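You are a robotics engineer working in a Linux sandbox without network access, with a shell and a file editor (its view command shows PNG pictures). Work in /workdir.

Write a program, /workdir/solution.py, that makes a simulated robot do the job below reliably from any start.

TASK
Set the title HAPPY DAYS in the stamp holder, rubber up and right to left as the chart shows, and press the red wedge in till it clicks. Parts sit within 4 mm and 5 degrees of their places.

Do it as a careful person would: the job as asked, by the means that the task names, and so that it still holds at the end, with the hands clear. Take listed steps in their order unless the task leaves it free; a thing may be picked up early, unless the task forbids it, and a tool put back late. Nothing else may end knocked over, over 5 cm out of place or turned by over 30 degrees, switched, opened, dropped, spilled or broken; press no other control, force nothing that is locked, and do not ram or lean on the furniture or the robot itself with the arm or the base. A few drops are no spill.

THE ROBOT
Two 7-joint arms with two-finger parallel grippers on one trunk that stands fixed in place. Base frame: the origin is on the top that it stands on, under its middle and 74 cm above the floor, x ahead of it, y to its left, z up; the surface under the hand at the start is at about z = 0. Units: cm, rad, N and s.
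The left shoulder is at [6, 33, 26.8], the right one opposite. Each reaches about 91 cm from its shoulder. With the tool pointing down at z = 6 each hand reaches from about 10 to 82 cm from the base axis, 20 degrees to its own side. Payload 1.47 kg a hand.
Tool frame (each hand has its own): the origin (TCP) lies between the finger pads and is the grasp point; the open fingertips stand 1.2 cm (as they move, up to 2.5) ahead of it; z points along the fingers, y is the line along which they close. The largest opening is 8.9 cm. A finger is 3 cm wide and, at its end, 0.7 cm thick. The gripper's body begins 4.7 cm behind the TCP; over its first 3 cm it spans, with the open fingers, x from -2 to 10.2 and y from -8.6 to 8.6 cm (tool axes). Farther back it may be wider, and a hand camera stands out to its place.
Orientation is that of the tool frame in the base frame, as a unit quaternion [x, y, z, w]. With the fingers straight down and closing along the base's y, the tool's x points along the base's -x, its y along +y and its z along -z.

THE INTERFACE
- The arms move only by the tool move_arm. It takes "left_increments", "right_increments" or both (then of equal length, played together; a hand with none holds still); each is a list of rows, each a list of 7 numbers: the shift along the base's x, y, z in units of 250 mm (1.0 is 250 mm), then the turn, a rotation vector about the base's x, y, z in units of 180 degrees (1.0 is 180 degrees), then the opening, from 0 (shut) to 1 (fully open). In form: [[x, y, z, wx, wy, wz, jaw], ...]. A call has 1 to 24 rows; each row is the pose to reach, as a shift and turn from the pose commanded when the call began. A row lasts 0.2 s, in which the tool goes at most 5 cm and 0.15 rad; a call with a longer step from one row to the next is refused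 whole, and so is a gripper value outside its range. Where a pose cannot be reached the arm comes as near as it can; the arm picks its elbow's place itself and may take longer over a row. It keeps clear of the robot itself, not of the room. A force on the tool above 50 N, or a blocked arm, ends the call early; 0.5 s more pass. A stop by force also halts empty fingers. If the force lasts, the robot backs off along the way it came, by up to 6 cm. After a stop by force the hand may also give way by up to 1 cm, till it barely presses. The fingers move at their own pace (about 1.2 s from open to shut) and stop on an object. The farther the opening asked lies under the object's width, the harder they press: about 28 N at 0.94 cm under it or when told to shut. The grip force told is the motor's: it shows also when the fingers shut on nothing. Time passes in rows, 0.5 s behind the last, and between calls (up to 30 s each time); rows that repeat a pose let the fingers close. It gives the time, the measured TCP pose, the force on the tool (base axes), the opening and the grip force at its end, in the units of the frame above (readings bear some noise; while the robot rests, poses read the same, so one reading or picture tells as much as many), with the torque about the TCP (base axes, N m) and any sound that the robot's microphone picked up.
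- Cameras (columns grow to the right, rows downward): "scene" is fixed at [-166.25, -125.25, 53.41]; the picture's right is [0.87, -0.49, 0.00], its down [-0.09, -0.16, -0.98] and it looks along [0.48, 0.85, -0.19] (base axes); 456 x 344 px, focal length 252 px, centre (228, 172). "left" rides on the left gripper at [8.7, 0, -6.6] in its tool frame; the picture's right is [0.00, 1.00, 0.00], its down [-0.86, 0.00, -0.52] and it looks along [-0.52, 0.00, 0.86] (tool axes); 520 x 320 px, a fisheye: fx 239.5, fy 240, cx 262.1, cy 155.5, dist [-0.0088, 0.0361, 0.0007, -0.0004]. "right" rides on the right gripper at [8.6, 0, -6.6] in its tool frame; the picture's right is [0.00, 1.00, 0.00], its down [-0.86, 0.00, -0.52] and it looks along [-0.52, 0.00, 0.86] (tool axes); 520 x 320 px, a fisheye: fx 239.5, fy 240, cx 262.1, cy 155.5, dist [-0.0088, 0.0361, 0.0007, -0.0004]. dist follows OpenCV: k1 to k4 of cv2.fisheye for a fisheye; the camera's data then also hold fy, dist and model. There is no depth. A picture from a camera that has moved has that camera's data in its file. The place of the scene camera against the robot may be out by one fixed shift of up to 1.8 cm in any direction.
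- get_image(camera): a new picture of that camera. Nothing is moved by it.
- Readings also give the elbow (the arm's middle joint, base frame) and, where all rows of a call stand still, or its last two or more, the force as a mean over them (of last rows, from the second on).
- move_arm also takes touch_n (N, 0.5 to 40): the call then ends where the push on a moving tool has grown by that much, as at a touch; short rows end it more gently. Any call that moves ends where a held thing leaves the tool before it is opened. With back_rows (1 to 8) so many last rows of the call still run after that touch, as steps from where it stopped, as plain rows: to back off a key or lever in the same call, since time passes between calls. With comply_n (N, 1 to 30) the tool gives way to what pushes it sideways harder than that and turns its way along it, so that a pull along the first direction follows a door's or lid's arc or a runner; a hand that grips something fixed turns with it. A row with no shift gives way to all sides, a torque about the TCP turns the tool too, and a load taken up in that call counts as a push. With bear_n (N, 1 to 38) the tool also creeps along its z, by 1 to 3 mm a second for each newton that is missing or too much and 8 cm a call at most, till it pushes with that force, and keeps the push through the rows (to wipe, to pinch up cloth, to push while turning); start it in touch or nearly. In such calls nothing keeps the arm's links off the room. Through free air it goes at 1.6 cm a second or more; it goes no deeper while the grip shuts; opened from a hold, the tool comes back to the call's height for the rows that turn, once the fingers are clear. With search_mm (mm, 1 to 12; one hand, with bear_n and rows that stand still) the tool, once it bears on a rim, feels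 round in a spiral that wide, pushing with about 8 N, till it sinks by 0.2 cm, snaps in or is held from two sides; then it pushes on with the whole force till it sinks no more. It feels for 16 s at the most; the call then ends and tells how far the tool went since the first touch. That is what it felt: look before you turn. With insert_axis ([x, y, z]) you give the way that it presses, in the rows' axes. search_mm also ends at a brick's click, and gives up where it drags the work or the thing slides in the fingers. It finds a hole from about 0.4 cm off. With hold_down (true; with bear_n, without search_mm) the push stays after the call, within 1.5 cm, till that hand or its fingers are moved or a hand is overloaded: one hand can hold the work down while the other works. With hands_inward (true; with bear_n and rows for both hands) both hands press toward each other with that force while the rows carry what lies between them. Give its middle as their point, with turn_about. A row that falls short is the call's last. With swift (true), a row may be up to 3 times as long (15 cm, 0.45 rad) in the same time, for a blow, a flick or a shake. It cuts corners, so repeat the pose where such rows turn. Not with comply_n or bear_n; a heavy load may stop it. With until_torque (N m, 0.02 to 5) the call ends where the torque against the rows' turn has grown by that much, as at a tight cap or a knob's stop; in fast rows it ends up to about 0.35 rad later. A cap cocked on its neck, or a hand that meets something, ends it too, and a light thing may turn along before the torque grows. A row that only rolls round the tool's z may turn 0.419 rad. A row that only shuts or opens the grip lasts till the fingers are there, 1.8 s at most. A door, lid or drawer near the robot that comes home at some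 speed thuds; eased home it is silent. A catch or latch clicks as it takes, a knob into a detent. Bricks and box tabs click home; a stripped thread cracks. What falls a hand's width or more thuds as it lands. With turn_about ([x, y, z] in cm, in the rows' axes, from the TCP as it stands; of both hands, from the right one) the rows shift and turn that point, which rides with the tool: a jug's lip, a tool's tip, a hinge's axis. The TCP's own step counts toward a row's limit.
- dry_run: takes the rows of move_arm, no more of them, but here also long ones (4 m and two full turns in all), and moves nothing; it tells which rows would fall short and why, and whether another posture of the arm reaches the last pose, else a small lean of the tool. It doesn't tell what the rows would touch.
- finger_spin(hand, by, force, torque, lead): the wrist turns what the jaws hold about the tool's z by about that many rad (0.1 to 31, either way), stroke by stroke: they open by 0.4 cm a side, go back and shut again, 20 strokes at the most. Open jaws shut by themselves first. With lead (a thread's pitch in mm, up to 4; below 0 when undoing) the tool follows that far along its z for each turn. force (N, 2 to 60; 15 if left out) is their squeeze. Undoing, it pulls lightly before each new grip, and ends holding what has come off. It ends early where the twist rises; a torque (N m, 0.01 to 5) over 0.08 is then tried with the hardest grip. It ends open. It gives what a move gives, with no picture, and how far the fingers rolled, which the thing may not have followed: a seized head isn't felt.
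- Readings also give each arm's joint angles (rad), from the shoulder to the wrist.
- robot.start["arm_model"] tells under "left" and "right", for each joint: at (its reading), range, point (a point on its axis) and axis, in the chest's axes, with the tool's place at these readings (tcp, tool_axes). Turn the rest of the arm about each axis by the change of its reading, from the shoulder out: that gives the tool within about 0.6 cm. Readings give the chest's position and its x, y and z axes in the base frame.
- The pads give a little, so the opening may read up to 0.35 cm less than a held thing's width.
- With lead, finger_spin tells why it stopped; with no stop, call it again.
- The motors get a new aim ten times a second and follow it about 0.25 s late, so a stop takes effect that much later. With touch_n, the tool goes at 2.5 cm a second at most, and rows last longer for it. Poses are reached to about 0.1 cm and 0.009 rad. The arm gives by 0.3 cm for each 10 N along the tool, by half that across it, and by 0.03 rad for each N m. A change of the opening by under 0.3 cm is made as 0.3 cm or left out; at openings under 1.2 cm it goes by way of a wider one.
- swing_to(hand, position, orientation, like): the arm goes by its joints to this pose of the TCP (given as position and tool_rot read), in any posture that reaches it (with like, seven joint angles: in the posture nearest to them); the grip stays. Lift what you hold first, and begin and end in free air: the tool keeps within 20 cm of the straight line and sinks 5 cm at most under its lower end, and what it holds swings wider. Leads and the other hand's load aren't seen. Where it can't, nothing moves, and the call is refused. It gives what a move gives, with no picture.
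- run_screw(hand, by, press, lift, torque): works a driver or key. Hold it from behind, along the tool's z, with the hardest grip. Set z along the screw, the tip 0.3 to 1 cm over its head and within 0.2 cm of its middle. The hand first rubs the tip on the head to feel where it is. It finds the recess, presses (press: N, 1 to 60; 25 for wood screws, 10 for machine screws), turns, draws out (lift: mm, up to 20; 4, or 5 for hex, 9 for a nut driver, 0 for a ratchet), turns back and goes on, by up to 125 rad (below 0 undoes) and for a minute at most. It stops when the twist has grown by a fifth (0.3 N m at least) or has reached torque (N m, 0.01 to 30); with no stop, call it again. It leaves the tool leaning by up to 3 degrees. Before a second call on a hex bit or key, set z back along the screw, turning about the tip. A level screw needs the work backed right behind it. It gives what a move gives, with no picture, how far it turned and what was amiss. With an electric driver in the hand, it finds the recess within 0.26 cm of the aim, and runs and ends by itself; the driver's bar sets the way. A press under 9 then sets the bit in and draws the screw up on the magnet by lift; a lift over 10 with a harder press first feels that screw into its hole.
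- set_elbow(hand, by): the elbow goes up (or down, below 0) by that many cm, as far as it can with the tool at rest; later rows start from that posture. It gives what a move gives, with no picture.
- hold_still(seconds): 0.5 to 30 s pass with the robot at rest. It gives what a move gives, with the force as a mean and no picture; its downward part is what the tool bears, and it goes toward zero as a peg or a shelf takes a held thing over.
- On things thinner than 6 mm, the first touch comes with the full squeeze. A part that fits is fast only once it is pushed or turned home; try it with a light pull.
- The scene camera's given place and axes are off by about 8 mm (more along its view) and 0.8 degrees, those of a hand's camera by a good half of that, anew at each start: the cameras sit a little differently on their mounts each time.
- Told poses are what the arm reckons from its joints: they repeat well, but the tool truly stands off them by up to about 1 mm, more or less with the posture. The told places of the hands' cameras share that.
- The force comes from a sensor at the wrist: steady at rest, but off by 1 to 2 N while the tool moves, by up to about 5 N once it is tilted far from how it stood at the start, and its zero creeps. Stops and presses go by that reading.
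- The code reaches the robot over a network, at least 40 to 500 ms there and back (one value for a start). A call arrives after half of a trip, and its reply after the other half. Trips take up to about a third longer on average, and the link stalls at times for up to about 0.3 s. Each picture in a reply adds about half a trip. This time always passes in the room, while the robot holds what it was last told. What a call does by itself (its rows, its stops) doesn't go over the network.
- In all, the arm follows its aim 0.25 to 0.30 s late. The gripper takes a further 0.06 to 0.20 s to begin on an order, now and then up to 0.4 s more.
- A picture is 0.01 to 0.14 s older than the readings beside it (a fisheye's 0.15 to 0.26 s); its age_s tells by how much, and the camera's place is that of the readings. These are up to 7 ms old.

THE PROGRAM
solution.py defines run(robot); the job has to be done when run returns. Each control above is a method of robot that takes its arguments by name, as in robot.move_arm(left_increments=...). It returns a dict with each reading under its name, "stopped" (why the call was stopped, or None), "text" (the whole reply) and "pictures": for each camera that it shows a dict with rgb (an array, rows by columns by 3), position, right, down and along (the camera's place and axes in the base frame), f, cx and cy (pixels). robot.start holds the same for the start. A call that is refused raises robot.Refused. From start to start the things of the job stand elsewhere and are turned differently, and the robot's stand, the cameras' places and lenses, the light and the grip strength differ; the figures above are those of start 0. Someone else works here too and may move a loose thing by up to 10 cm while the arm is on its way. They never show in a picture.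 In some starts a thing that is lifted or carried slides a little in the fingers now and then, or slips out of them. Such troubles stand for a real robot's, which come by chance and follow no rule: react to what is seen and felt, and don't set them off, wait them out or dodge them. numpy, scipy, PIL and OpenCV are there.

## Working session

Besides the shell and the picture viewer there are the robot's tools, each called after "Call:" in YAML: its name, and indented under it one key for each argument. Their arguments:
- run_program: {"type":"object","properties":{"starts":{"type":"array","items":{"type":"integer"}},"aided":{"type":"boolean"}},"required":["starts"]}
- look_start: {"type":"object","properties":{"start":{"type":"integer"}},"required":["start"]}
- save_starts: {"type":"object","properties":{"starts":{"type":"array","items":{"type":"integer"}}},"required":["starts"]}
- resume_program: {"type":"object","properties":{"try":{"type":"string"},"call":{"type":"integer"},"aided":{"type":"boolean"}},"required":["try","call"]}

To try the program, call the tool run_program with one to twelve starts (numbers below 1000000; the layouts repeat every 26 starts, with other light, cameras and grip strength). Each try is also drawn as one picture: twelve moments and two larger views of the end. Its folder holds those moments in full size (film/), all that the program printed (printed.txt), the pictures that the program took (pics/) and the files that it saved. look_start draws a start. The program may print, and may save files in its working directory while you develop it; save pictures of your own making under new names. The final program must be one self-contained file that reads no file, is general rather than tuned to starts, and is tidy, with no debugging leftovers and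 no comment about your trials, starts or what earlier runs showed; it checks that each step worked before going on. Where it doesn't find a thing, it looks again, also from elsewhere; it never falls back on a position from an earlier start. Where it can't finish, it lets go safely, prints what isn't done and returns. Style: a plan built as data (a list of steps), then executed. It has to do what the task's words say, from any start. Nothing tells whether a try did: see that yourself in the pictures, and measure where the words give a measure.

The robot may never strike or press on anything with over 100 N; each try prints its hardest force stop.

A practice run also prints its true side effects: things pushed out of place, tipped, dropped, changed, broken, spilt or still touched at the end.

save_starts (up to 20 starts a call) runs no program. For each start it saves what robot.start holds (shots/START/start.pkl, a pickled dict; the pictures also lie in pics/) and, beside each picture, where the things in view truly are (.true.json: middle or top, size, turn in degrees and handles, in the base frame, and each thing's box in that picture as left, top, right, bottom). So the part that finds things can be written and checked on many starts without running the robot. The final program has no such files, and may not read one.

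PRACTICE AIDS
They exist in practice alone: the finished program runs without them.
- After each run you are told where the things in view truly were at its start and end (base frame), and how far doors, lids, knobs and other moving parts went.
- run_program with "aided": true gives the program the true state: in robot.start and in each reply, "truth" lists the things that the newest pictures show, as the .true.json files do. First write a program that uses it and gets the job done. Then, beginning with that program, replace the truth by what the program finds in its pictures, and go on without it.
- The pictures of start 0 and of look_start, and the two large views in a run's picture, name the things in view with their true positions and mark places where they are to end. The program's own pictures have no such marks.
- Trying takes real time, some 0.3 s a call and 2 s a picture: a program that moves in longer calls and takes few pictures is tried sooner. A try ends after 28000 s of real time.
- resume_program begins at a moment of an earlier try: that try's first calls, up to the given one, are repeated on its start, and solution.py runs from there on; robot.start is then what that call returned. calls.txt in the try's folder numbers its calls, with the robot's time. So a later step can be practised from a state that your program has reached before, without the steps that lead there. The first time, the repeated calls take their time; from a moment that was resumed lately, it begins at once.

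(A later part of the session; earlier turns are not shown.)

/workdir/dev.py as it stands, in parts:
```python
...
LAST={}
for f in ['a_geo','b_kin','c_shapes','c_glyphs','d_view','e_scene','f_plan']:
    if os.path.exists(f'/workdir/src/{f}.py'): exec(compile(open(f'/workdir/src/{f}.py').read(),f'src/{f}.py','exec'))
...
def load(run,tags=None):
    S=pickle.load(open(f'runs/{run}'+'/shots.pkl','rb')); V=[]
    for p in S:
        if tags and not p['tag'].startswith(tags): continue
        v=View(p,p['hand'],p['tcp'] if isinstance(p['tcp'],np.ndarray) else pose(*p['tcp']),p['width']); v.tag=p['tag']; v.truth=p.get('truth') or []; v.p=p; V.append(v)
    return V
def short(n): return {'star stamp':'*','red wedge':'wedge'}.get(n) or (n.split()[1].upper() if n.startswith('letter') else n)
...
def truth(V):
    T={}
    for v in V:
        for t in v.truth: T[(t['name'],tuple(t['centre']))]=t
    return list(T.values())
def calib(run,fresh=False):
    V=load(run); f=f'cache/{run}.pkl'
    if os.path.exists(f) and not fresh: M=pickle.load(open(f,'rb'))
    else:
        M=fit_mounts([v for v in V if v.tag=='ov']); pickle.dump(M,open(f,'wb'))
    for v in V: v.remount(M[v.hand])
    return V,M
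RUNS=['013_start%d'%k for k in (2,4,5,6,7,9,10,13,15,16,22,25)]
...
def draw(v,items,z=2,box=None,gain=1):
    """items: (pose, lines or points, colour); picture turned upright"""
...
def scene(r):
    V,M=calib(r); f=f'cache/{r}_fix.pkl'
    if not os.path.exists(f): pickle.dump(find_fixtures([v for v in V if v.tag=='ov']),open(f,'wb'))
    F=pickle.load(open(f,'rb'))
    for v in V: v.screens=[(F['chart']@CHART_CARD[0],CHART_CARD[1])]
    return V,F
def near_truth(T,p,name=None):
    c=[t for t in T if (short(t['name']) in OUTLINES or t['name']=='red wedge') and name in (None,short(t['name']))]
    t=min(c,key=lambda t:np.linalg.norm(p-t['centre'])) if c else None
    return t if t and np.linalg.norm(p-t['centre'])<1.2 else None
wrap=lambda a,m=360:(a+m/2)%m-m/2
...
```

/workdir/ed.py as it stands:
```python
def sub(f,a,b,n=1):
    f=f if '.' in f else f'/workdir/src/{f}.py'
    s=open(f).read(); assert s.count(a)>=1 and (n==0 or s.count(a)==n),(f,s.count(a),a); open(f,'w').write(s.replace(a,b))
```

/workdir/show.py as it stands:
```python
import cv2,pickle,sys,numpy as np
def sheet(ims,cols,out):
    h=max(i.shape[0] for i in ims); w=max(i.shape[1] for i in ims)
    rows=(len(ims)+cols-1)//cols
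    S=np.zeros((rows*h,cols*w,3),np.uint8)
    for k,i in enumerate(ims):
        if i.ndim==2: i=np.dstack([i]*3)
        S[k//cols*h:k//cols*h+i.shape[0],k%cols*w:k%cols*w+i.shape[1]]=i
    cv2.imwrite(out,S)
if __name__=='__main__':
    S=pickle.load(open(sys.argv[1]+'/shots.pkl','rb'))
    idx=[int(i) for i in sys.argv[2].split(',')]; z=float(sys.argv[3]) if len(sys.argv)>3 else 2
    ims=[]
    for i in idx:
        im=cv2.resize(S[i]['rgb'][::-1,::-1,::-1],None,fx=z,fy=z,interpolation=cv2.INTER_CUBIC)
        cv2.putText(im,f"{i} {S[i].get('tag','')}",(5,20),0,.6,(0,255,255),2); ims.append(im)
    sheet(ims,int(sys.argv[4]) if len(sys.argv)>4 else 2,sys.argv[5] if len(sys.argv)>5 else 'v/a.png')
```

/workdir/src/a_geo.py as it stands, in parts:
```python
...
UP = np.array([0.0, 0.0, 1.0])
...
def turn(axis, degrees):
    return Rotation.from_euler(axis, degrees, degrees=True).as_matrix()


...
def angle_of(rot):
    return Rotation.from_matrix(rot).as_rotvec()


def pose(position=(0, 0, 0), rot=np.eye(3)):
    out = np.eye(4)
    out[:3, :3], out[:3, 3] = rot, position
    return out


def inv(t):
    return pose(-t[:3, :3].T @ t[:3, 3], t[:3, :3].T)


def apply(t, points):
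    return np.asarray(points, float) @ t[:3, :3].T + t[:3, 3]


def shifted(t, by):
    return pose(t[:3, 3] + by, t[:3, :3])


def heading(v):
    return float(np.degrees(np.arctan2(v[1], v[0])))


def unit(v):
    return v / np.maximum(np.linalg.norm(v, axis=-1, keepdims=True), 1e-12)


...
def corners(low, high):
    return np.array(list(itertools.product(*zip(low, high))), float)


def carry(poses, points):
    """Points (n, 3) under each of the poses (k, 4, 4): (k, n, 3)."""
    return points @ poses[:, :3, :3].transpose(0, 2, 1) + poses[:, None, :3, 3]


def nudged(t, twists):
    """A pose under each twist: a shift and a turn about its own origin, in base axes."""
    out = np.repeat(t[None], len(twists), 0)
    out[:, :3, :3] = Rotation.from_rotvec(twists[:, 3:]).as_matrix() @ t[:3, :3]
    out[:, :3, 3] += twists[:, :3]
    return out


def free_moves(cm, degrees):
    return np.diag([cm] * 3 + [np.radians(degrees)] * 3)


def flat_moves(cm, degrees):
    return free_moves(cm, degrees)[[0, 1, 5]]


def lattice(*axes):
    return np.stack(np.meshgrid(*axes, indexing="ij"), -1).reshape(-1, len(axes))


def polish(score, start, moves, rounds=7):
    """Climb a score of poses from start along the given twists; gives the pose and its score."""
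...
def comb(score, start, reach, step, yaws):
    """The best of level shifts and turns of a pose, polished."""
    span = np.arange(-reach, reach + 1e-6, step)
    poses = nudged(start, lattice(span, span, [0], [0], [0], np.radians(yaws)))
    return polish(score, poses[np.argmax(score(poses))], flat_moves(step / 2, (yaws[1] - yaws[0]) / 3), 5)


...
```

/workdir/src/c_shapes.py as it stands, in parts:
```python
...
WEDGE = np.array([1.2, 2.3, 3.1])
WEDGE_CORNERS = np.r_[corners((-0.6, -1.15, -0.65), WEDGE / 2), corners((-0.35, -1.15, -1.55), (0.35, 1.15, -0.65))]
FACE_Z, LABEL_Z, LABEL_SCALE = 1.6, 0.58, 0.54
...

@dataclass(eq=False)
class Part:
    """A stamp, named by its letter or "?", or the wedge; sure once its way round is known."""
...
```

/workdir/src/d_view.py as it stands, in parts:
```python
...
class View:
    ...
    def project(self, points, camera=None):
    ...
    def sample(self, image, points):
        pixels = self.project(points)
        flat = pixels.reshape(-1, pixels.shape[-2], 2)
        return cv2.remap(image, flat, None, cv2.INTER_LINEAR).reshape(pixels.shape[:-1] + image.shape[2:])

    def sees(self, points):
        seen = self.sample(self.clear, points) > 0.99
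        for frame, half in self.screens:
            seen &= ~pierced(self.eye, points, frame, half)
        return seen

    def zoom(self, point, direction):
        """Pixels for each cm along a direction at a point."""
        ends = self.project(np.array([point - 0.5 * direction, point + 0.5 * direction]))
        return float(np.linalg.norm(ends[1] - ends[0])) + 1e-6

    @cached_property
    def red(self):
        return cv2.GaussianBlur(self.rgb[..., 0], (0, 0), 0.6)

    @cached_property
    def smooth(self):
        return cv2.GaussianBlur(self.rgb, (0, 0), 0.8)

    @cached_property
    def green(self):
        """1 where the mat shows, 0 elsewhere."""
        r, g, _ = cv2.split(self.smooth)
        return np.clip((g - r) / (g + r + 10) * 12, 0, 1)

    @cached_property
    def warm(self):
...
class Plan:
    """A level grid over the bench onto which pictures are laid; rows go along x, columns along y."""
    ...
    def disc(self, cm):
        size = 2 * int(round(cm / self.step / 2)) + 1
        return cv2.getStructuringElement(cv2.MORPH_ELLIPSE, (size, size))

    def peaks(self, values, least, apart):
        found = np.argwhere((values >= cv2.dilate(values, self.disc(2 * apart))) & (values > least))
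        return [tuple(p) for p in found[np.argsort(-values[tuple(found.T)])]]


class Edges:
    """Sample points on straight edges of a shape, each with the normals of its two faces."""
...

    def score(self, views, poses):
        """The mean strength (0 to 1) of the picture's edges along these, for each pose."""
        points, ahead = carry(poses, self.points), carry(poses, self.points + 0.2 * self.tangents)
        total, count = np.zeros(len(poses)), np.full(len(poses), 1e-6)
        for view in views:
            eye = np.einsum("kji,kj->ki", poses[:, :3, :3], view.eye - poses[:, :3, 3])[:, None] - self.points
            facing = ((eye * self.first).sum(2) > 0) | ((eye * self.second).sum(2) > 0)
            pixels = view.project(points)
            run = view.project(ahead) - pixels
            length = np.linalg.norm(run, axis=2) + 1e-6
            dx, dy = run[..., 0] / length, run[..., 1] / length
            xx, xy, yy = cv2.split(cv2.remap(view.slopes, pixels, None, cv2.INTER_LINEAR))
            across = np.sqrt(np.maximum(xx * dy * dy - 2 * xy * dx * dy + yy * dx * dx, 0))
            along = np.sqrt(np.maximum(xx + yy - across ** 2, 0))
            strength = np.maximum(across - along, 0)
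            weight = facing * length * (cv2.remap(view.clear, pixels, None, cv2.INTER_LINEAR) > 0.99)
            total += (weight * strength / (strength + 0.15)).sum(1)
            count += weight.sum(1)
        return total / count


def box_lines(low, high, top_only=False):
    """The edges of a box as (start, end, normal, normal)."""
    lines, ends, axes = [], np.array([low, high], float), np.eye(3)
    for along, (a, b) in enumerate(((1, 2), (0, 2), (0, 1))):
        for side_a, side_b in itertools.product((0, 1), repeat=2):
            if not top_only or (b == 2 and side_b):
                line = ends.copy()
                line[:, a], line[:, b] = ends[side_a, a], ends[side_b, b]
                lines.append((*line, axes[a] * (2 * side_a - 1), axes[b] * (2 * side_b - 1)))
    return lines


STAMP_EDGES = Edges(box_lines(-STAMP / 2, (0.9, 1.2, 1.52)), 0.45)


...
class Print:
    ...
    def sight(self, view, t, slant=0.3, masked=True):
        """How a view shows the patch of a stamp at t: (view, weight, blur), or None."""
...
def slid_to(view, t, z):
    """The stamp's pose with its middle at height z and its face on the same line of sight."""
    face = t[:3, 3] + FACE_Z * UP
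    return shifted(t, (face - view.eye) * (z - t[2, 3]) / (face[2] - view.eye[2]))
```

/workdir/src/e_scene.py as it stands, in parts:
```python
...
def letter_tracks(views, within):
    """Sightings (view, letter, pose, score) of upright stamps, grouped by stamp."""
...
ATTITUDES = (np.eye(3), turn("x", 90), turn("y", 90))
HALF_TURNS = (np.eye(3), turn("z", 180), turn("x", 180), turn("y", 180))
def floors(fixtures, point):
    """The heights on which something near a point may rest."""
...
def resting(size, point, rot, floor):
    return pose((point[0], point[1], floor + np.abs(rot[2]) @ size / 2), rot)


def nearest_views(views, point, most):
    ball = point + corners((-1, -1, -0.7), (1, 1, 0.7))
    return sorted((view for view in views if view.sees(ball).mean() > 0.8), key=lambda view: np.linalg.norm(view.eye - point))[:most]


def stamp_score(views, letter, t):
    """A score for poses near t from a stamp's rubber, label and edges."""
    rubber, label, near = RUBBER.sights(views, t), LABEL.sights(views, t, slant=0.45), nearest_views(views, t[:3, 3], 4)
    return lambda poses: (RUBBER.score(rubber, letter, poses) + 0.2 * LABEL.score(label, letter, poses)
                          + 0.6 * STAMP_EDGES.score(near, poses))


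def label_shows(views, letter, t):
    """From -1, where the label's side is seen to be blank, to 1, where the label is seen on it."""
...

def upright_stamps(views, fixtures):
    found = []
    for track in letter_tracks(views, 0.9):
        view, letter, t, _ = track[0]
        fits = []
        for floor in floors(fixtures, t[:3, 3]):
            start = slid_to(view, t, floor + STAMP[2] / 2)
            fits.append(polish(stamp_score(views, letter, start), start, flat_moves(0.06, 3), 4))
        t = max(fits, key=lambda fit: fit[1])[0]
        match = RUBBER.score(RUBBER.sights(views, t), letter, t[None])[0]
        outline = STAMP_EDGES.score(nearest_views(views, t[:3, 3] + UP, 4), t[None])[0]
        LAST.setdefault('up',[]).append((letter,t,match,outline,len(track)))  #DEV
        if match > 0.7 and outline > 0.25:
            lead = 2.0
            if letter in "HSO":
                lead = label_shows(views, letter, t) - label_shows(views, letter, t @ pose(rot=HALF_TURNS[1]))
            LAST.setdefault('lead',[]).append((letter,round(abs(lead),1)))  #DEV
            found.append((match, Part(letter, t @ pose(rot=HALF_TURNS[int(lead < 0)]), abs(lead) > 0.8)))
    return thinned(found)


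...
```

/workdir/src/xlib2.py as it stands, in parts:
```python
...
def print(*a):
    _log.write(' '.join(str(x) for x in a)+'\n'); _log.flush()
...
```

```bash
cd /workdir && python3 - <<'E'
from ed import sub
s=open('src/d_view.py').read()
a=s.index('    def score(self, views, poses):\n        """The mean strength'); b=s.index('def box_lines')
s=s[:a]+'''    def traces(self, views, poses):
        """For each view: the samples' pixels, their normals in the picture, weights and faces in sight."""
        points, ahead = carry(poses, self.points), carry(poses, self.points + 0.2 * self.tangents)
        for view in views:
            eye = np.einsum("kji,kj->ki", poses[:, :3, :3], view.eye - poses[:, :3, 3])
            faces = sum((eye @ side.T > (self.points * side).sum(1)).astype(np.int8) for side in (self.first, self.second))
            pixels = view.project(points)
            run = view.project(ahead) - pixels
            length = np.sqrt(run[..., 0] ** 2 + run[..., 1] ** 2) + 1e-6
            weight = length * (cv2.remap(view.clear, pixels, None, cv2.INTER_LINEAR) > 0.99)
            yield view, pixels, np.dstack([run[..., 1] / length, -run[..., 0] / length]), weight, faces

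    def score(self, views, poses):
        """The mean strength (0 to 1) of the picture's edges along these, for each pose."""
        total, count = np.zeros(len(poses)), np.full(len(poses), 1e-6)
        for view, pixels, normals, weight, faces in self.traces(views, poses):
            nx, ny = normals[..., 0], normals[..., 1]
            xx, xy, yy = cv2.split(cv2.remap(view.slopes, pixels, None, cv2.INTER_LINEAR))
            across = np.sqrt(np.maximum(xx * nx * nx + 2 * xy * nx * ny + yy * ny * ny, 0))
            strength = np.maximum(across - np.sqrt(np.maximum(xx + yy - across ** 2, 0)), 0)
            total += (weight * (faces > 0) * strength / (strength + 0.15)).sum(1)
            count += (weight * (faces > 0)).sum(1)
        return total / count

    def red_outline(self, views, poses, width=1.5):
        """How far (0 to 1) the picture is red just inside the shape's outline and not outside it."""
        total, count = np.zeros(len(poses)), np.full(len(poses), 1e-6)
        for view, pixels, normals, weight, faces in self.traces(views, poses):
            middle = view.project(poses[:, None, :3, 3])
            out = np.float32(width) * normals * np.sign(((pixels - middle) * normals).sum(2, keepdims=True))
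            inner, outer = (cv2.remap(view.crimson, at, None, cv2.INTER_LINEAR) for at in (pixels - out, pixels + out))
            total += (weight * (faces == 1) * (inner - outer)).sum(1)
            count += (weight * (faces == 1)).sum(1)
        return total / count


'''+s[b:]
s=s.replace('''STAMP_EDGES = Edges(box_lines(-STAMP / 2, (0.9, 1.2, 1.52)), 0.45)
''','''def prism_lines(profile, half):
    """The edges of a prism along y over an anticlockwise profile of (x, z) corners."""
    ring = np.insert(np.array(profile, float), 1, 0, axis=1)
    ahead, across = np.roll(ring, -1, 0), np.array([0.0, 1.0, 0.0])
    normals = unit(np.cross(across, ahead - ring))
    return ([(a - half * across, a + half * across, n, m) for a, n, m in zip(ring, normals, np.roll(normals, 1, 0))]
            + [(a + s * half * across, b + s * half * across, n, s * across) for a, b, n in zip(ring, ahead, normals) for s in (-1, 1)])


STAMP_EDGES = Edges(box_lines(-STAMP / 2, (0.9, 1.2, 1.52)), 0.45)
WEDGE_EDGES = Edges(prism_lines(WEDGE_PROFILE, WEDGE[1] / 2), 0.3)
''')
s=s.replace('''    @cached_property
    def warm''','''    @cached_property
    def crimson(self):
        """1 on the red of the wedge and of the holder's end."""
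        r, g, b = cv2.split(self.smooth)
        return np.clip(((r + b - 2 * g) / (r + g + 10) - 0.12) / 0.16, 0, 1) * (r > 1.1 * b)

    @cached_property
    def warm''')
open('src/d_view.py','w').write(s)
sub('c_shapes','WEDGE_CORNERS = np.r_[corners((-0.6, -1.15, -0.65), WEDGE / 2), corners((-0.35, -1.15, -1.55), (0.35, 1.15, -0.65))]','WEDGE_PROFILE = ((0.35, -1.55), (0.6, -0.65), (0.6, 1.55), (-0.6, 1.55), (-0.6, -0.65), (-0.35, -1.55))')
E
cat > t13.py <<'E'
from dev import *
D=[]
for r in RUNS:
    V,F=scene(r); T=truth(V); w=[t for t in T if t['name']=='red wedge'][0]
    if w['centre'][2]>3.05: continue
    W=pose((*w['centre'][:2],2.95),turn('z',w['yaw'])); V=[v for v in V if v.tag=='wedge']
    W,s=polish(lambda p:WEDGE_EDGES.score(V,p),W,free_moves(.05,2)); D.append((V,W))
for foot in (.25,.3,.35,.4,.45):
    row=[]
    for z in (-1.05,-.85,-.65,-.45,-.25):
        E=Edges(prism_lines(((foot,-1.55),(.6,z),(.6,1.55),(-.6,1.55),(-.6,z),(-foot,-1.55)),1.15),.1)
        row.append(np.mean([E.score(V,W[None]) for V,W in D]))
    print(foot,np.array(row)*100)
E
python3 t13.py
```

```text
0.25 [56.06 55.06 53.15 52.33 52.09]
0.3 [56.12 54.86 53.52 52.74 52.55]
0.35 [56.02 54.87 53.52 52.77 52.62]
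0.4 [55.29 54.38 53.04 52.31 52.19]
0.45 [54.38 53.41 52.07 51.34 51.25]
```

```bash
cd /workdir && sed -i 's/(-1.05,-.85,-.65,-.45,-.25)/(-1.3,-1.2,-1.1,-1.0)/' t13.py && python3 t13.py && python3 - <<'E'
from ed import sub
sub('c_shapes','((0.35, -1.55), (0.6, -0.65), (0.6, 1.55), (-0.6, 1.55), (-0.6, -0.65), (-0.35, -1.55))','((0.3, -1.55), (0.6, -1.1), (0.6, 1.55), (-0.6, 1.55), (-0.6, -1.1), (-0.3, -1.55))')
sub('c_shapes','''@dataclass(eq=False)
class Part''','''def solid(t, low, high):
    """A box in the frame t as (its own frame, half its size)."""
    return t @ pose(np.add(low, high) / 2), np.subtract(high, low) / 2


def fixture_solids(fixtures):
    card = fixtures["chart"] @ CHART_CARD[0], CHART_CARD[1]
    return [card] + [solid(t, *box) for name, t in fixtures.items() for box in FIXTURES[name]]


def distances(points, solids, most=2.0):
    """How far each point is outside the nearest box, up to most; below 0 inside."""
    out = np.full(len(points), most)
    low, high = points.min(0) - most, points.max(0) + most
    for frame, half in solids:
        reach = np.abs(frame[:3, :3]) @ half
        if (frame[:3, 3] + reach > low).all() and (frame[:3, 3] - reach < high).all():
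            beyond = np.abs(frame[:3, :3].T @ (points - frame[:3, 3]).T) - half[:, None]
            out = np.minimum(out, np.sqrt((np.maximum(beyond, 0) ** 2).sum(0)) + np.minimum(beyond.max(0), 0))
    return out


@dataclass(eq=False)
class Part''')
s=open('src/e_scene.py').read()
s=s[:s.index('def upright_stamps')]+'''def read_stamp(views, t, turns):
    """The letter and the way round that best explain a block's faces: (match, lead over the next letter, letter, pose)."""
    readings = []
    for flip in turns:
        way = t @ pose(rot=flip)
        sights, poses = RUBBER.sights(views, way), nudged(way, lattice(*[(-0.12, 0, 0.12)] * 2, [0], [0], [0], [0]))
        readings += [(float(RUBBER.score(sights, letter, poses).max()), letter, way) for letter in LETTERS]
    match, letter, way = max(readings, key=lambda reading: reading[0])
    return match, match - max(reading[0] for reading in readings if reading[1] != letter), letter, way


def upright_stamps(views, fixtures):
    found = []
    for track in letter_tracks(views, 0.9):
        view, letter, t, _ = track[0]
        starts = [slid_to(view, t, floor + STAMP[2] / 2) for floor in floors(fixtures, t[:3, 3])]
        t = best(polish(stamp_score(views, letter, start), start, flat_moves(0.06, 3), 4) for start in starts)[0]
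        outline = STAMP_EDGES.score(nearest_views(views, t[:3, 3] + UP, 4), t[None])[0]
        if outline < 0.22:
            continue
        match, _, letter, t = read_stamp(views, t, HALF_TURNS[:2])
        if match > 0.68 and match + outline > 1.05:
            labels = [1.0, -1.0]
            if letter in "HS":
                labels = [label_shows(views, letter, t @ pose(rot=flip)) for flip in HALF_TURNS[:2]]
            sure = max(labels) > 0.45 and np.ptp(labels) > 0.45
            found.append((match + outline, Part(letter, t @ pose(rot=HALF_TURNS[np.argmax(labels)]), sure)))
    return thinned(found)


def best(fits):
    return max(fits, key=lambda fit: fit[1], default=(None, -np.inf))


def overlaps(part, solids):
    core = apply(part.pose, lattice(*[(-1, 0, 1)] * 3) * (part.size / 2 - 0.35))
    return distances(core, solids, 0.5).min() < 0


def thinned(scored, kept=()):
    """Parts by falling score, without those that would overlap a better or a kept one."""
    parts = list(kept)
    for _, part in sorted(scored, key=lambda pair: -pair[0]):
        if not overlaps(part, [(other.pose, other.size / 2) for other in parts]):
            parts.append(part)
    return parts[len(kept):]


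def laid_out(views, fixtures, plan, layer):
    """Points a little above the bench, and a layer of the pictures there as a mean over the views."""
    on_board = (np.abs(apply(inv(fixtures["board"]), plan.at(0))[..., :2]) < FIXTURES["board"][0][1][:2]).all(2)
    in_holder = (np.abs(apply(inv(fixtures["holder"]), plan.at(0))[..., :2]) < CHANNEL_HALF).all(2)
    points = plan.at(1.1 + np.where(in_holder, FLOOR_Z + 0.5, MAT_Z * on_board))
    total, count = np.zeros((2, *on_board.shape), np.float32)
    for view in views:
        reach = np.linalg.norm(points - view.eye, axis=2)
        seen = view.sees(points) & (reach < 1.8 * view.eye[2])
        total += seen * layer(view, points, seen) / reach ** 2
        count += seen / reach ** 2
    return points, total / (count + 1e-4)


def rest_fits(score, name, fixtures, point, rots, reach):
    """For each way of lying near a point, the best pose that is clear of the fixtures, with its score."""
    size, solids = Part(name, None).size, fixture_solids(fixtures)
    for rot, floor in itertools.product(rots, floors(fixtures, point)):
        t, value = comb(score, resting(size, point, rot, floor), reach, 0.25, np.arange(0, 180, 12))
        if not overlaps(Part(name, t), solids):
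            yield t, value


def leaning(score, t, gain):
    """A resting pose, or a tilted one near it where that scores clearly better."""
    free, value = polish(score, t, free_moves(0.08, 4), 10)
    tilted = (t[2, :3] @ free[2, :3]) < np.cos(np.radians(6))
    return free if tilted and value > gain * score(t[None])[0] else t


def block_score(views, poses):
    """How much each pose looks like a stamp's block: edges where it has them, and no mat or metal inside."""
    inside = carry(poses, corners(-0.3 * STAMP, 0.3 * STAMP))
    wooden = np.mean([view.sample(view.warm, inside) for view in views], axis=(0, 2))
    return STAMP_EDGES.score(views, poses) * np.minimum(1, 1.15 * wooden)


def end_pinkness(views, t):
    """How much redder, against yellow, a block's rubber end is than its wood."""
    end = apply(t, lattice((-0.5, 0, 0.5), (-0.8, -0.4, 0, 0.4, 0.8), [FACE_Z]))
    top = t[2, :3] * (np.abs(t[2, :3]) @ STAMP / 2)
    wood = apply(t, top + lattice([0], [0], (-0.9, -0.6, -0.3, 0.0, 0.3, 0.6, 0.9)))
    total, count = 0.0, 15.0
    for view, weight, _ in RUBBER.sights(views, t):
        hue = [np.median(np.log(view.sample(view.smooth, at) + 3) @ (1, -2, 1)) for at in (end, wood)]
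        total, count = total + weight * np.clip((hue[0] - hue[1] - 0.06) / 0.12, -1, 1), count + weight
    return total / count


def fallen_stamp(views, t):
    """A block as a part: its rubber end by colour and print, its letter where that can be read."""
    ends = [t @ pose(rot=flip) for flip in HALF_TURNS[::2]]
    pink = [end_pinkness(views, end) for end in ends]
    t = ends[np.argmax(pink)]
    match, lead, letter, way = read_stamp(views, t, HALF_TURNS[:2])
    LAST.setdefault('read',[]).append((np.round(pink,2).tolist(),letter,round(match,2),round(lead,2)))  #DEV
    if match > 0.75 and lead > 0.04:
        return Part(letter, way, not (Part(letter, way).upright and letter in "HS"))
    return Part("?", t, np.ptp(pink) > 0.6)


def fallen_stamps(views, fixtures, known, plan):
    """Blocks of a stamp's size besides the known parts."""
    def busy(view, points, seen):
        slopes = view.sample(view.slopes, points)
        strength = np.sqrt(slopes[..., 0] + slopes[..., 2])
        wooden = cv2.blur(view.sample(view.warm, points), plan.disc(1.5).shape) ** 4
        return wooden * cv2.blur(strength / (strength + 0.15) * seen, plan.disc(3.2).shape)

    points, hints = laid_out(views, fixtures, plan, busy)
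    for part in known:
        hints[np.linalg.norm(plan.xy - part.at[:2], axis=2) < 1.7] = 0
    LAST['busy']=hints  #DEV
    found = []
    for peak in plan.peaks(hints, 0.2, 1.0)[:30]:
        near = nearest_views(views, points[peak], 4)
        if len(near) >= 2:
            t, value = best(rest_fits(lambda p: block_score(near, p), "?", fixtures, points[peak], ATTITUDES, 1.0))
            if t is not None: LAST.setdefault('fall',[]).append((t,value,hints[peak],len(near)))  #DEV
            if value > 0.3:
                found.append((value, fallen_stamp(views, leaning(lambda p: block_score(near, p), t, 1.15))))
    return thinned(found, known)


def wedge_score(views):
    return lambda poses: WEDGE_EDGES.red_outline(views, poses) + WEDGE_EDGES.score(views, poses)


def find_wedge(views, fixtures, plan):
    """The wedge in a list, or an empty list."""
    points, hints = laid_out(views, fixtures, plan, lambda view, at, _: cv2.blur(view.sample(view.crimson, at), plan.disc(1.0).shape))
    hints[(np.abs(apply(inv(fixtures["holder"]), points)[..., :2] - (-10.6, 0)) < (1.1, 2.6)).all(2)] = 0
    rots, fits = [rot @ flip for rot in ATTITUDES for flip in HALF_TURNS[::2]], []
    for peak in plan.peaks(hints, 0.4, 2.0)[:3]:
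        near = nearest_views(views, points[peak], 4)
        if len(near) >= 2:
            score = wedge_score(near)
            poses = [leaning(score, t, 1.12) for t, _ in rest_fits(score, "wedge", fixtures, points[peak], rots, 0.75)]
            fits += [(t, score(t[None])[0] + 0.04 * (t[2, 2] > 0.85)) for t in poses]
    t, value = best(fits)
    LAST['wedge']=[round(float(f[1]),2) for f in fits]  #DEV
    if value < 0.7:
        return []
    rival = max([fit[1] for fit in fits if fit[0][:3, 2] @ t[:3, 2] < 0.7], default=0)
    return [Part("wedge", t, value - rival > 0.03)]
'''
open('src/e_scene.py','w').write(s)
E
cat > t11.py <<'E'
from dev import *
G=[];B=[];ims=[]
for r in RUNS:
    VV,F=scene(r); V=[v for v in VV if v.tag=='ov']; LAST.clear()
    f=f'cache/{r}_up.pkl'
    P=[Part(*a) for a in pickle.load(open(f,'rb'))]; T=truth(V); t0=time.time(); plan=Plan((2,-60),(60,60),.25)
    w=[t for t in T if t['name']=='red wedge'][0]; print(r[4:],end=' ')
    for vs in (V,[v for v in VV if v.tag=='wedge'][:2]):
        W=find_wedge(vs,F,plan)
        print(W and (W[0].at-w['centre'],round(wrap(heading(W[0].pose[:3,0])-w['yaw'],180),1),round(np.degrees(np.arccos(min(1,W[0].pose[2,2]))))-w['tilt']),LAST['wedge'],end=' ')
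    t1=time.time()
    L=fallen_stamps(V,F,P+[Part('wedge',pose(w['centre']))],plan)
    LT=[t for t in T if t.get('tilt',0)>45]
    print('\n    %.1f %.1f'%(t1-t0,time.time()-t1),[short(t['name']) for t in LT],[(p.name,bool(p.sure)) for p in L],LAST.get('read'),end=' ')
    for k,(t,val,b,n) in enumerate(LAST['fall']):
        q=near_truth(LT,t[:3,3])
        if q: print('|',k,(t[:3,3]-q['centre']),'%.2f %.2f'%(val,b),end=' ')
        elif all(np.linalg.norm(t[:3,3]-p.at)>1.45 for p in P): B.append((round(val,2),r[4:],apply(inv(F['board']),t[:3,3]).round(1).tolist(),t[:2,3].round(0).tolist(),n))
    print()
for b in sorted(B)[-6:]: print(b)
E
python3 t11.py | sed 's/array//g'
```

```text
0.25 [54.58 55.8  56.24 55.89]
0.3 [54.59 55.72 56.03 56.03]
0.35 [54.52 55.64 56.02 55.6 ]
0.4 [54.39 55.34 55.34 55.21]
0.45 [53.82 54.28 54.47 54.3 ]
start2 (([ 0.28, -0.02, -0.21]), 3.5, 11) [1.31, 1.25, 0.86, 0.86, 0.98, 1.07] (([ 0.02,  0.06, -0.05]), 0.0, 0) [1.19, 0.96, 0.64, 0.66, 0.56, 0.74] 
    3.2 5.7 [] [('?', False), ('?', False)] [([-0.56, -0.41], 'Y', 0.14, 0.03), ([-0.53, -0.4], 'Y', 0.05, 0.05), ([-0.62, 0.0], 'H', 0.0, 0.0), ([-0.52, 0.0], 'H', 0.0, 0.0)] 
start4 (([ 0.15, -0.07, -0.06]), -3.1, 10) [1.39, 1.31, 0.94, 0.87, 0.77, 0.73] (([-0.02,  0.03, -0.05]), -0.5, 0) [1.33, 0.91, 0.79, 0.74, 0.6, 0.8] 
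    3.5 5.0 ['Y'] [('?', False), ('?', False), ('?', False)] [([-0.43, 0.0], 'H', 0.0, 0.0), ([-0.49, -0.39], 'Y', 0.02, 0.04), ([-0.54, 0.0], 'H', 0.0, 0.0), ([-0.75, 0.0], 'H', 0.0, 0.0), ([-0.53, 0.0], 'H', 0.0, 0.0), ([0.0, -0.89], 'H', 0.0, 0.0)] | 5 [0.13 0.09 0.  ] 0.42 0.41 
start5 (([0.16, 0.21, 0.23]), 0.1, 173) [1.25, 1.29, 0.79, 0.8, 0.61, 0.64] (([ 0.09,  0.04, -0.05]), 0.0, 0) [1.47, 1.04, 0.81, 0.91, 0.81, 0.84] 
    2.6 5.5 ['A'] [('?', True), ('?', False), ('?', False), ('?', False), ('?', False)] [([-0.5, 0.0], 'H', 0.0, 0.0), ([-0.43, -0.4], 'Y', -0.19, 0.1), ([-0.62, 0.0], 'H', 0.0, 0.0), ([0.0, -0.35], 'H', 0.0, 0.0), ([-0.67, 0.0], 'H', 0.0, 0.0), ([-0.63, 0.0], 'H', 0.0, 0.0), ([-0.37, 0.0], 'H', 0.0, 0.0), ([-0.65, 0.0], 'H', 0.0, 0.0), ([0.0, -0.83], 'H', 0.0, 0.0)] | 8 [0.11 0.02 0.  ] 0.47 0.38 
start6 (([ 0.13, -0.11, -0.05]), -0.8, 0) [1.25, 1.16, 0.91, 0.88, 0.79, 0.74] (([ 0.07, -0.07, -0.05]), -1.0, 0) [1.5, 1.04, 0.82, 0.9, 0.77, 0.72] 
    2.8 5.1 ['Y'] [('?', True), ('?', False)] [([-0.47, -0.22], 'Y', -0.24, 0.13), ([0.0, -0.7], 'H', 0.0, 0.0), ([-0.85, 0.0], 'H', 0.0, 0.0), ([-0.73, 0.0], 'H', 0.0, 0.0), ([-0.69, 0.0], 'H', 0.0, 0.0)] | 1 [-0.05  0.06  0.  ] 0.48 0.43 
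start7 (([ 0.19, -0.05, -0.09]), -1.8, 9) [1.48, 1.32, 0.99, 0.95, 0.91, 0.93] (([-0.03, -0.01, -0.05]), -0.2, 0) [1.38, 0.92, 0.83, 0.76, 0.79, 0.82] 
    2.9 4.9 ['P', 'S'] [('?', False), ('?', True), ('?', False)] [([-0.46, -0.33], 'Y', -0.05, 0.11), ([-0.45, -0.33], 'Y', -0.03, 0.11), ([-0.58, 0.0], 'H', 0.0, 0.0), ([0.0, -0.33], 'H', 0.0, 0.0), ([-0.66, 0.0], 'H', 0.0, 0.0), ([-0.49, 0.0], 'H', 0.0, 0.0)] | 3 [0.41 0.15 0.45] 0.34 0.43 | 4 [-0.1  -0.03  0.  ] 0.43 0.43 | 5 [0.02 0.04 0.  ] 0.42 0.43 
start9 (([ 0.26, -0.04,  0.12]), -0.8, 9) [1.34, 1.21, 0.96, 0.93] (([ 0.13,  0.07, -0.05]), -1.7, 0) [1.26, 0.93, 0.65, 0.71, 0.6, 0.78, 0.35] 
    3.8 5.4 ['A'] [('?', True), ('?', False), ('?', False)] [([-0.42, 0.0], 'H', 0.0, 0.0), ([-0.5, -0.41], 'Y', -0.12, 0.11), ([-0.7, 0.0], 'H', 0.0, 0.0), ([-0.67, 0.0], 'H', 0.0, 0.0), ([0.0, -0.79], 'H', 0.0, 0.0)] | 2 [0.06 0.18 0.  ] 0.45 0.46 
start10 (([ 0.07,  0.23, -0.09]), -1.2, 7) [1.49, 1.36, 0.89, 0.88, 0.81, 0.71] (([-0.  ,  0.03, -0.05]), -1.7, 0) [1.33, 0.9, 0.79, 0.72, 0.77] 
    2.9 5.8 ['S'] [('?', True), ('?', False)] [([-0.44, -0.37], 'Y', -0.13, 0.13), ([-0.46, -0.39], 'Y', -0.0, 0.05), ([-0.48, -0.4], 'Y', -0.1, 0.05), ([-0.69, 0.0], 'H', 0.0, 0.0), ([-0.69, 0.0], 'H', 0.0, 0.0), ([0.0, -0.83], 'H', 0.0, 0.0), ([-0.72, 0.0], 'H', 0.0, 0.0)] | 7 [0.05 0.1  0.  ] 0.41 0.39 
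start13 (([ 0.07, -0.04,  0.34]), 0.2, 173) [1.19, 1.19, 0.85, 0.76, 0.49, 0.5] (([ 0.  , -0.02, -0.05]), 1.0, 0) [1.22, 0.93, 0.66, 0.69, 0.77, 0.77] 
    2.8 5.6 ['Y'] [('?', False), ('?', False)] [([-0.42, -0.38], 'Y', -0.15, 0.06), ([0.0, -0.57], 'H', 0.0, 0.0), ([-0.77, 0.0], 'H', 0.0, 0.0), ([-0.75, 0.0], 'H', 0.0, 0.0)] | 5 [-0.09  0.15  0.  ] 0.43 0.39 
start15 (([-0.07,  0.18, -0.  ]), 1.8, 9) [1.35, 1.22] (([-0.09, -0.01, -0.05]), -0.2, 0) [1.42, 0.98, 0.84, 0.9] 
    3.8 4.7 ['A'] [('?', False), ('?', False)] [([0.0, 0.0], 'H', 0.0, 0.0), ([-0.52, 0.0], 'H', 0.0, 0.0), ([-0.63, 0.0], 'H', 0.0, 0.0), ([-0.6, 0.0], 'H', 0.0, 0.0)] | 3 [0.05 0.03 0.  ] 0.48 0.47 
start16 (([ 0.04, -0.02, -0.05]), 1.7, 0) [1.32, 1.18, 1.07, 1.2, 0.6, 0.6] (([-0.02,  0.01, -0.05]), -0.5, 0) [1.31, 0.81, 0.87, 0.66] 
    3.1 5.2 ['Y'] [('?', False), ('?', False)] [([-0.51, -0.34], 'Y', -0.15, 0.11), ([-0.74, 0.0], 'H', 0.0, 0.0), ([0.0, -0.58], 'H', 0.0, 0.0), ([-0.78, 0.0], 'H', 0.0, 0.0), ([-0.53, 0.0], 'H', 0.0, 0.0), ([-0.7, 0.0], 'H', 0.0, 0.0)] | 2 [-0.09  0.01  0.  ] 0.41 0.39 
start22 (([0.14, 0.1 , 0.02]), 0.1, 7) [1.43, 1.31, 1.0, 1.0, 0.51, 0.52] (([ 0.  ,  0.03, -0.05]), -1.4, 0) [1.38, 0.91, 0.71, 0.71, 0.82, 0.82] 
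    2.9 5.3 ['S'] [('?', True), ('?', False), ('?', False)] [([-0.44, 0.0], 'H', 0.0, 0.0), ([-0.56, 0.0], 'H', 0.0, 0.0), ([-0.79, 0.0], 'H', 0.0, 0.0), ([-0.79, 0.0], 'H', 0.0, 0.0), ([-0.57, 0.0], 'H', 0.0, 0.0)] | 2 [0.1  0.05 0.  ] 0.52 0.46 | 3 [0.1  0.02 0.  ] 0.50 0.45 
start25 (([ 0.14, -0.08, -0.07]), -1.2, -2) [1.54, 1.43, 0.96, 0.92, 1.09] (([ 0.03, -0.03,  0.03]), -1.2, -3) [1.35, 1.1, 0.71, 0.78, 0.71] 
    3.3 5.0 [] [('?', False), ('?', False), ('?', False)] [([-0.56, 0.0], 'H', 0.0, 0.0), ([-0.54, 0.0], 'H', 0.0, 0.0), ([-0.34, -0.29], 'Y', -0.19, 0.06), ([-0.63, 0.0], 'H', 0.0, 0.0), ([-0.52, -0.33], 'Y', -0.19, 0.07), ([-0.54, 0.0], 'H', 0.0, 0.0), ([-0.54, 0.0], 'H', 0.0, 0.0), ([-0.63, 0.0], 'H', 0.0, 0.0), ([-0.89, 0.0], 'H', 0.0, 0.0), ([-0.63, 0.0], 'H', 0.0, 0.0)] 
(0.38, 'start7', [-2.2, -6.6, 2.1], [30.0, -5.0], 4)
(0.38, 'start7', [-2.1, -6.6, 2.1], [30.0, -5.0], 4)
(0.4, 'start5', [-1.9, -6.5, 2.1], [31.0, 5.0], 4)
(0.4, 'start6', [-2.0, -6.6, 2.1], [30.0, -5.0], 4)
(0.41, 'start25', [-2.8, -6.6, 2.0], [30.0, 6.0], 4)
(0.41, 'start25', [-2.1, -6.6, 2.0], [30.0, 5.0], 4)
```

```bash
cd /workdir && ls runs/013_start7 runs/013_start7/film | head -30; cat > t7.py <<'E'
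from dev import *
V,F=scene('013_start25')
def cyl(x,y,r,zs):
    a=np.radians(np.arange(0,361,20)); return [((x+r*np.cos(p),y+r*np.sin(p),z),(x+r*np.cos(q),y+r*np.sin(q),z)) for z in zs for p,q in zip(a,a[1:])]
ims=[]
for v in V:
    if v.sees(np.array([[0,0,8.],[0,0,0]])).all() and len(ims)<6:
        ims.append(draw(v,[(np.eye(4),cyl(0,0,5,(0,10,20,30)),(0,255,255))],2,((0,0,10),400,400),1.3))
sheet(ims,4,'v/a.png')
E
python3 t7.py; python3 - <<'E'
import cv2
a=cv2.imread('/workdir/runs/012_start70/film.png'); print(a.shape); h=a.shape[0]; cv2.imwrite('/workdir/v/b.png',a[int(h*.5):])
E
```

```text
runs/013_start7:
calls.txt
film
film.png
log.txt
pics
printed.txt
shots.pkl
solution.py

runs/013_start7/film:
00_0s.png
01_5s.png
02_15s.png
03_21s.png
04_28s.png
05_38s.png
06_55s.png
07_62s.png
08_67s.png
09_75s.png
10_80s.png
11_80s.png
(1000, 1280, 3)
```

View /workdir/v/a.png

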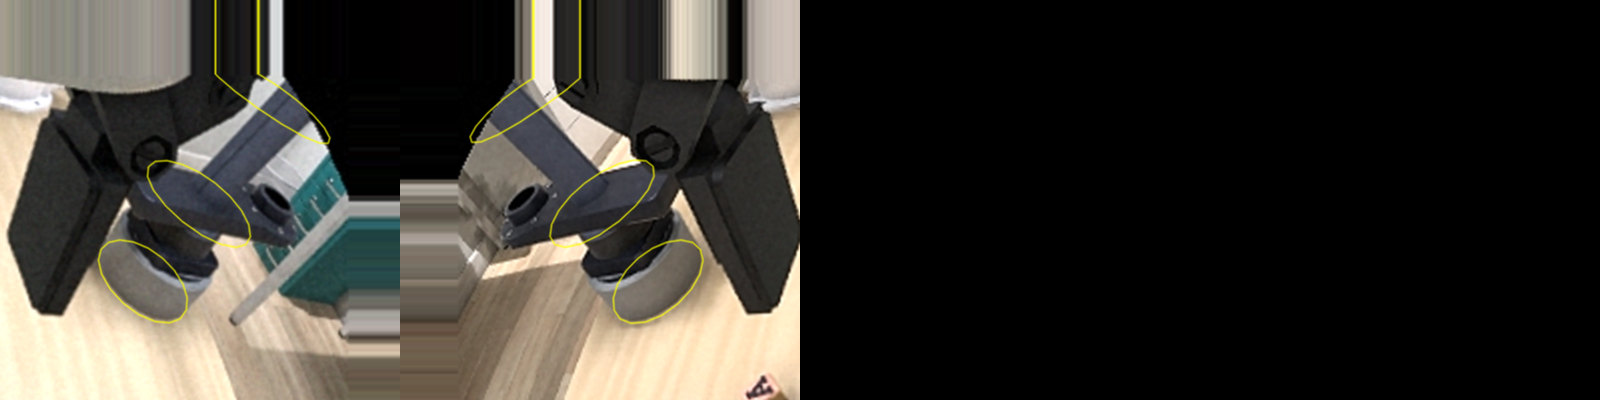

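View /workdir/v/b.png

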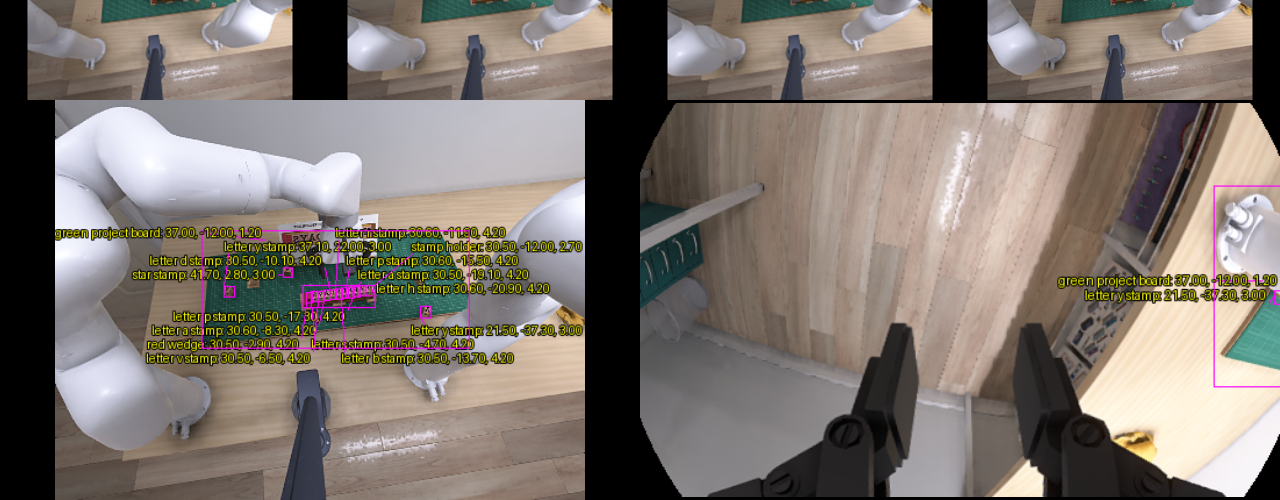

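```bash
cd /workdir && python3 - <<'E'
from ed import sub
sub('e_scene','''            if value > 0.3:
''','''            if value > 0.3 and stands_out(lambda p: block_score(near, p), t) > 0.07:
''')
sub('e_scene','''def end_pinkness''','''def stands_out(score, t):
    """What a score loses when the pose slides along the level axis of its own that costs least."""
    slides = [sign * 0.7 * t[:3, axis] for axis in np.argsort(np.abs(t[2, :3]))[:2] for sign in (1, -1)]
    return score(t[None])[0] - score(np.array([shifted(t, by) for by in slides])).reshape(2, 2).mean(1).max()


def end_pinkness''')
sub('e_scene','append((t,value,hints[peak],len(near)))','append((t,value,stands_out(lambda p: block_score(near, p), t),len(near)))')
E
cat >> src/e_scene.py <<'E'


def held_pose(view, part):
    """Where a part truly sits between the fingers, near where it should; and how well that fits."""
    t, tool = part.pose, view.tool
    if part.name == "wedge":
        score = wedge_score([view])
    else:
        sights = [] if part.name == "?" else RUBBER.sights([view], t, masked=False)

        def score(poses):
            return RUBBER.score(sights, part.name, poses) + STAMP_EDGES.score([view], poses)

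    twists = np.zeros((4, 6))
    twists[:3, :3], twists[3, 3:] = tool[:3, :3].T, np.radians(tool[:3, 1])
    grid = lattice(np.arange(-0.9, 1, 0.3), (-0.08, 0.08), np.arange(-0.4, 1.3, 0.1), np.arange(-24, 25, 8))
    poses = nudged(t, grid @ twists)
    return best(polish(score, start, twists * [[0.08], [0.04], [0.08], [2]], 9) for start in (t, poses[score(poses).argmax()]))
E
cat > t14.py <<'E'
from dev import *
for r in ('006_start0','009_start44','010_start70','011_start70','012_start70'):
    V,M=calib(r)
    for v in V:
        if v.tag.split()[0] not in ('grip','over','in'): continue
        n=v.tag.split(' ',1)[1]; L=short(n)
        c=[t for t in v.truth if t['name']==n]
        if not c: continue
        t=min(c,key=lambda t:np.linalg.norm(v.tool[:3,3]-t['centre']))
        T=pose(t['centre'],turn('z',t['yaw'])); t0=time.time()
        if np.linalg.norm(v.tool[:3,3]-t['centre'])>5: continue
        H,s=held_pose(v,Part(L,T)); d=apply(inv(v.tool),H[:3,3])-apply(inv(v.tool),T[:3,3])
        if v.tag.startswith('grip'): print('\n',r[4:],L,v.hand[0],'%+.1f'%apply(inv(v.tool),T[:3,3])[0],end=' ')
        print('|',d,'%.0f %.2f'%(np.degrees(angle_of(H[:3,:3]@T[:3,:3].T)@v.tool[:3,1]),s),end=' ')
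print(time.time()-t0)
E
python3 t14.py
```

```text
 start0 H r -0.8 | [-0.28  0.15  0.02] -1 1.32 | [-0.23  0.16 -0.03] -1 1.35 | [-0.15  0.14 -0.03] -0 1.30 
 start44 H r -0.8 | [-0.1   0.07 -0.05] 0 1.32 | [-0.22  0.11  0.2 ] 2 1.44 | [-0.21  0.06  0.14] 2 1.37 
 start44 A l +0.8 | [-0.21 -0.    0.09] 0 1.38 | [ 0.08  0.01 -0.08] 2 1.25 | [-1.    0.05  0.81] -4 1.44 
 start70 H r -0.8 | [-0.2   0.06  0.08] -1 1.46 | [-0.25  0.08  0.28] -0 1.31 | [-0.2   0.05  0.14] 0 1.37 
 start70 A l +0.8 | [ 0.05 -0.01  0.01] 1 1.39 | [-0.08  0.02  0.04] -3 1.27 | [-1.01 -0.1   0.81] -6 1.41 
 start70 P r -0.9 | [-0.01  0.    0.07] 4 1.38 | [-0.18  0.02  0.1 ] -0 1.44 | [-0.28 -0.02  0.18] -0 1.37 
 start70 P r +0.8 | [-0.25  0.01  0.24] 1 1.37 | [-0.25  0.02  0.3 ] -1 1.37 | [-0.01  0.05  0.  ] -0 1.43 
 start70 B r -0.8 | [-0.08  0.07 -0.  ] -0 1.50 | [-0.12 -0.05  0.06] -1 1.35 | [-0.04 -0.01 -0.01] -1 1.31 
 start70 R r +0.7 | [-0.02  0.12 -0.07] -4 1.31 | [-0.52  0.07  0.46] -1 1.29 | [ 1.    0.05 -0.23] -31 1.44 
 start70 D l -0.7 | [-0.19 -0.02  0.03] -0 1.37 | [-0.15  0.04  0.04] -1 1.28 | [-0.36 -0.06  0.2 ] 1 1.37 
 start70 A r +0.8 | [-0.11  0.03  0.03] -1 1.31 | [-0.59  0.02  0.55] -1 1.33 | [ 0.1   0.02 -0.18] -1 1.31 
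 start70 V r -0.8 | [-0.24  0.11  0.14] 0 1.34 | [-0.23  0.02  0.27] 1 1.33 | [-0.21  0.01  0.22] 2 1.37 
 start70 S l +0.8 | [ 0.04 -0.08 -0.08] -2 1.43 | [ 0.33 -0.05 -0.18] 3 1.33 | [-0.25 -0.08  0.17] -2 1.36 
 start70 wedge l +1.0 | [-0.42  0.    0.45] 1 1.47 | [ 0.04 -0.09  0.02] 2 1.00 | [ 0.16  0.15 -0.25] -10 1.07 0.08483552932739258
```

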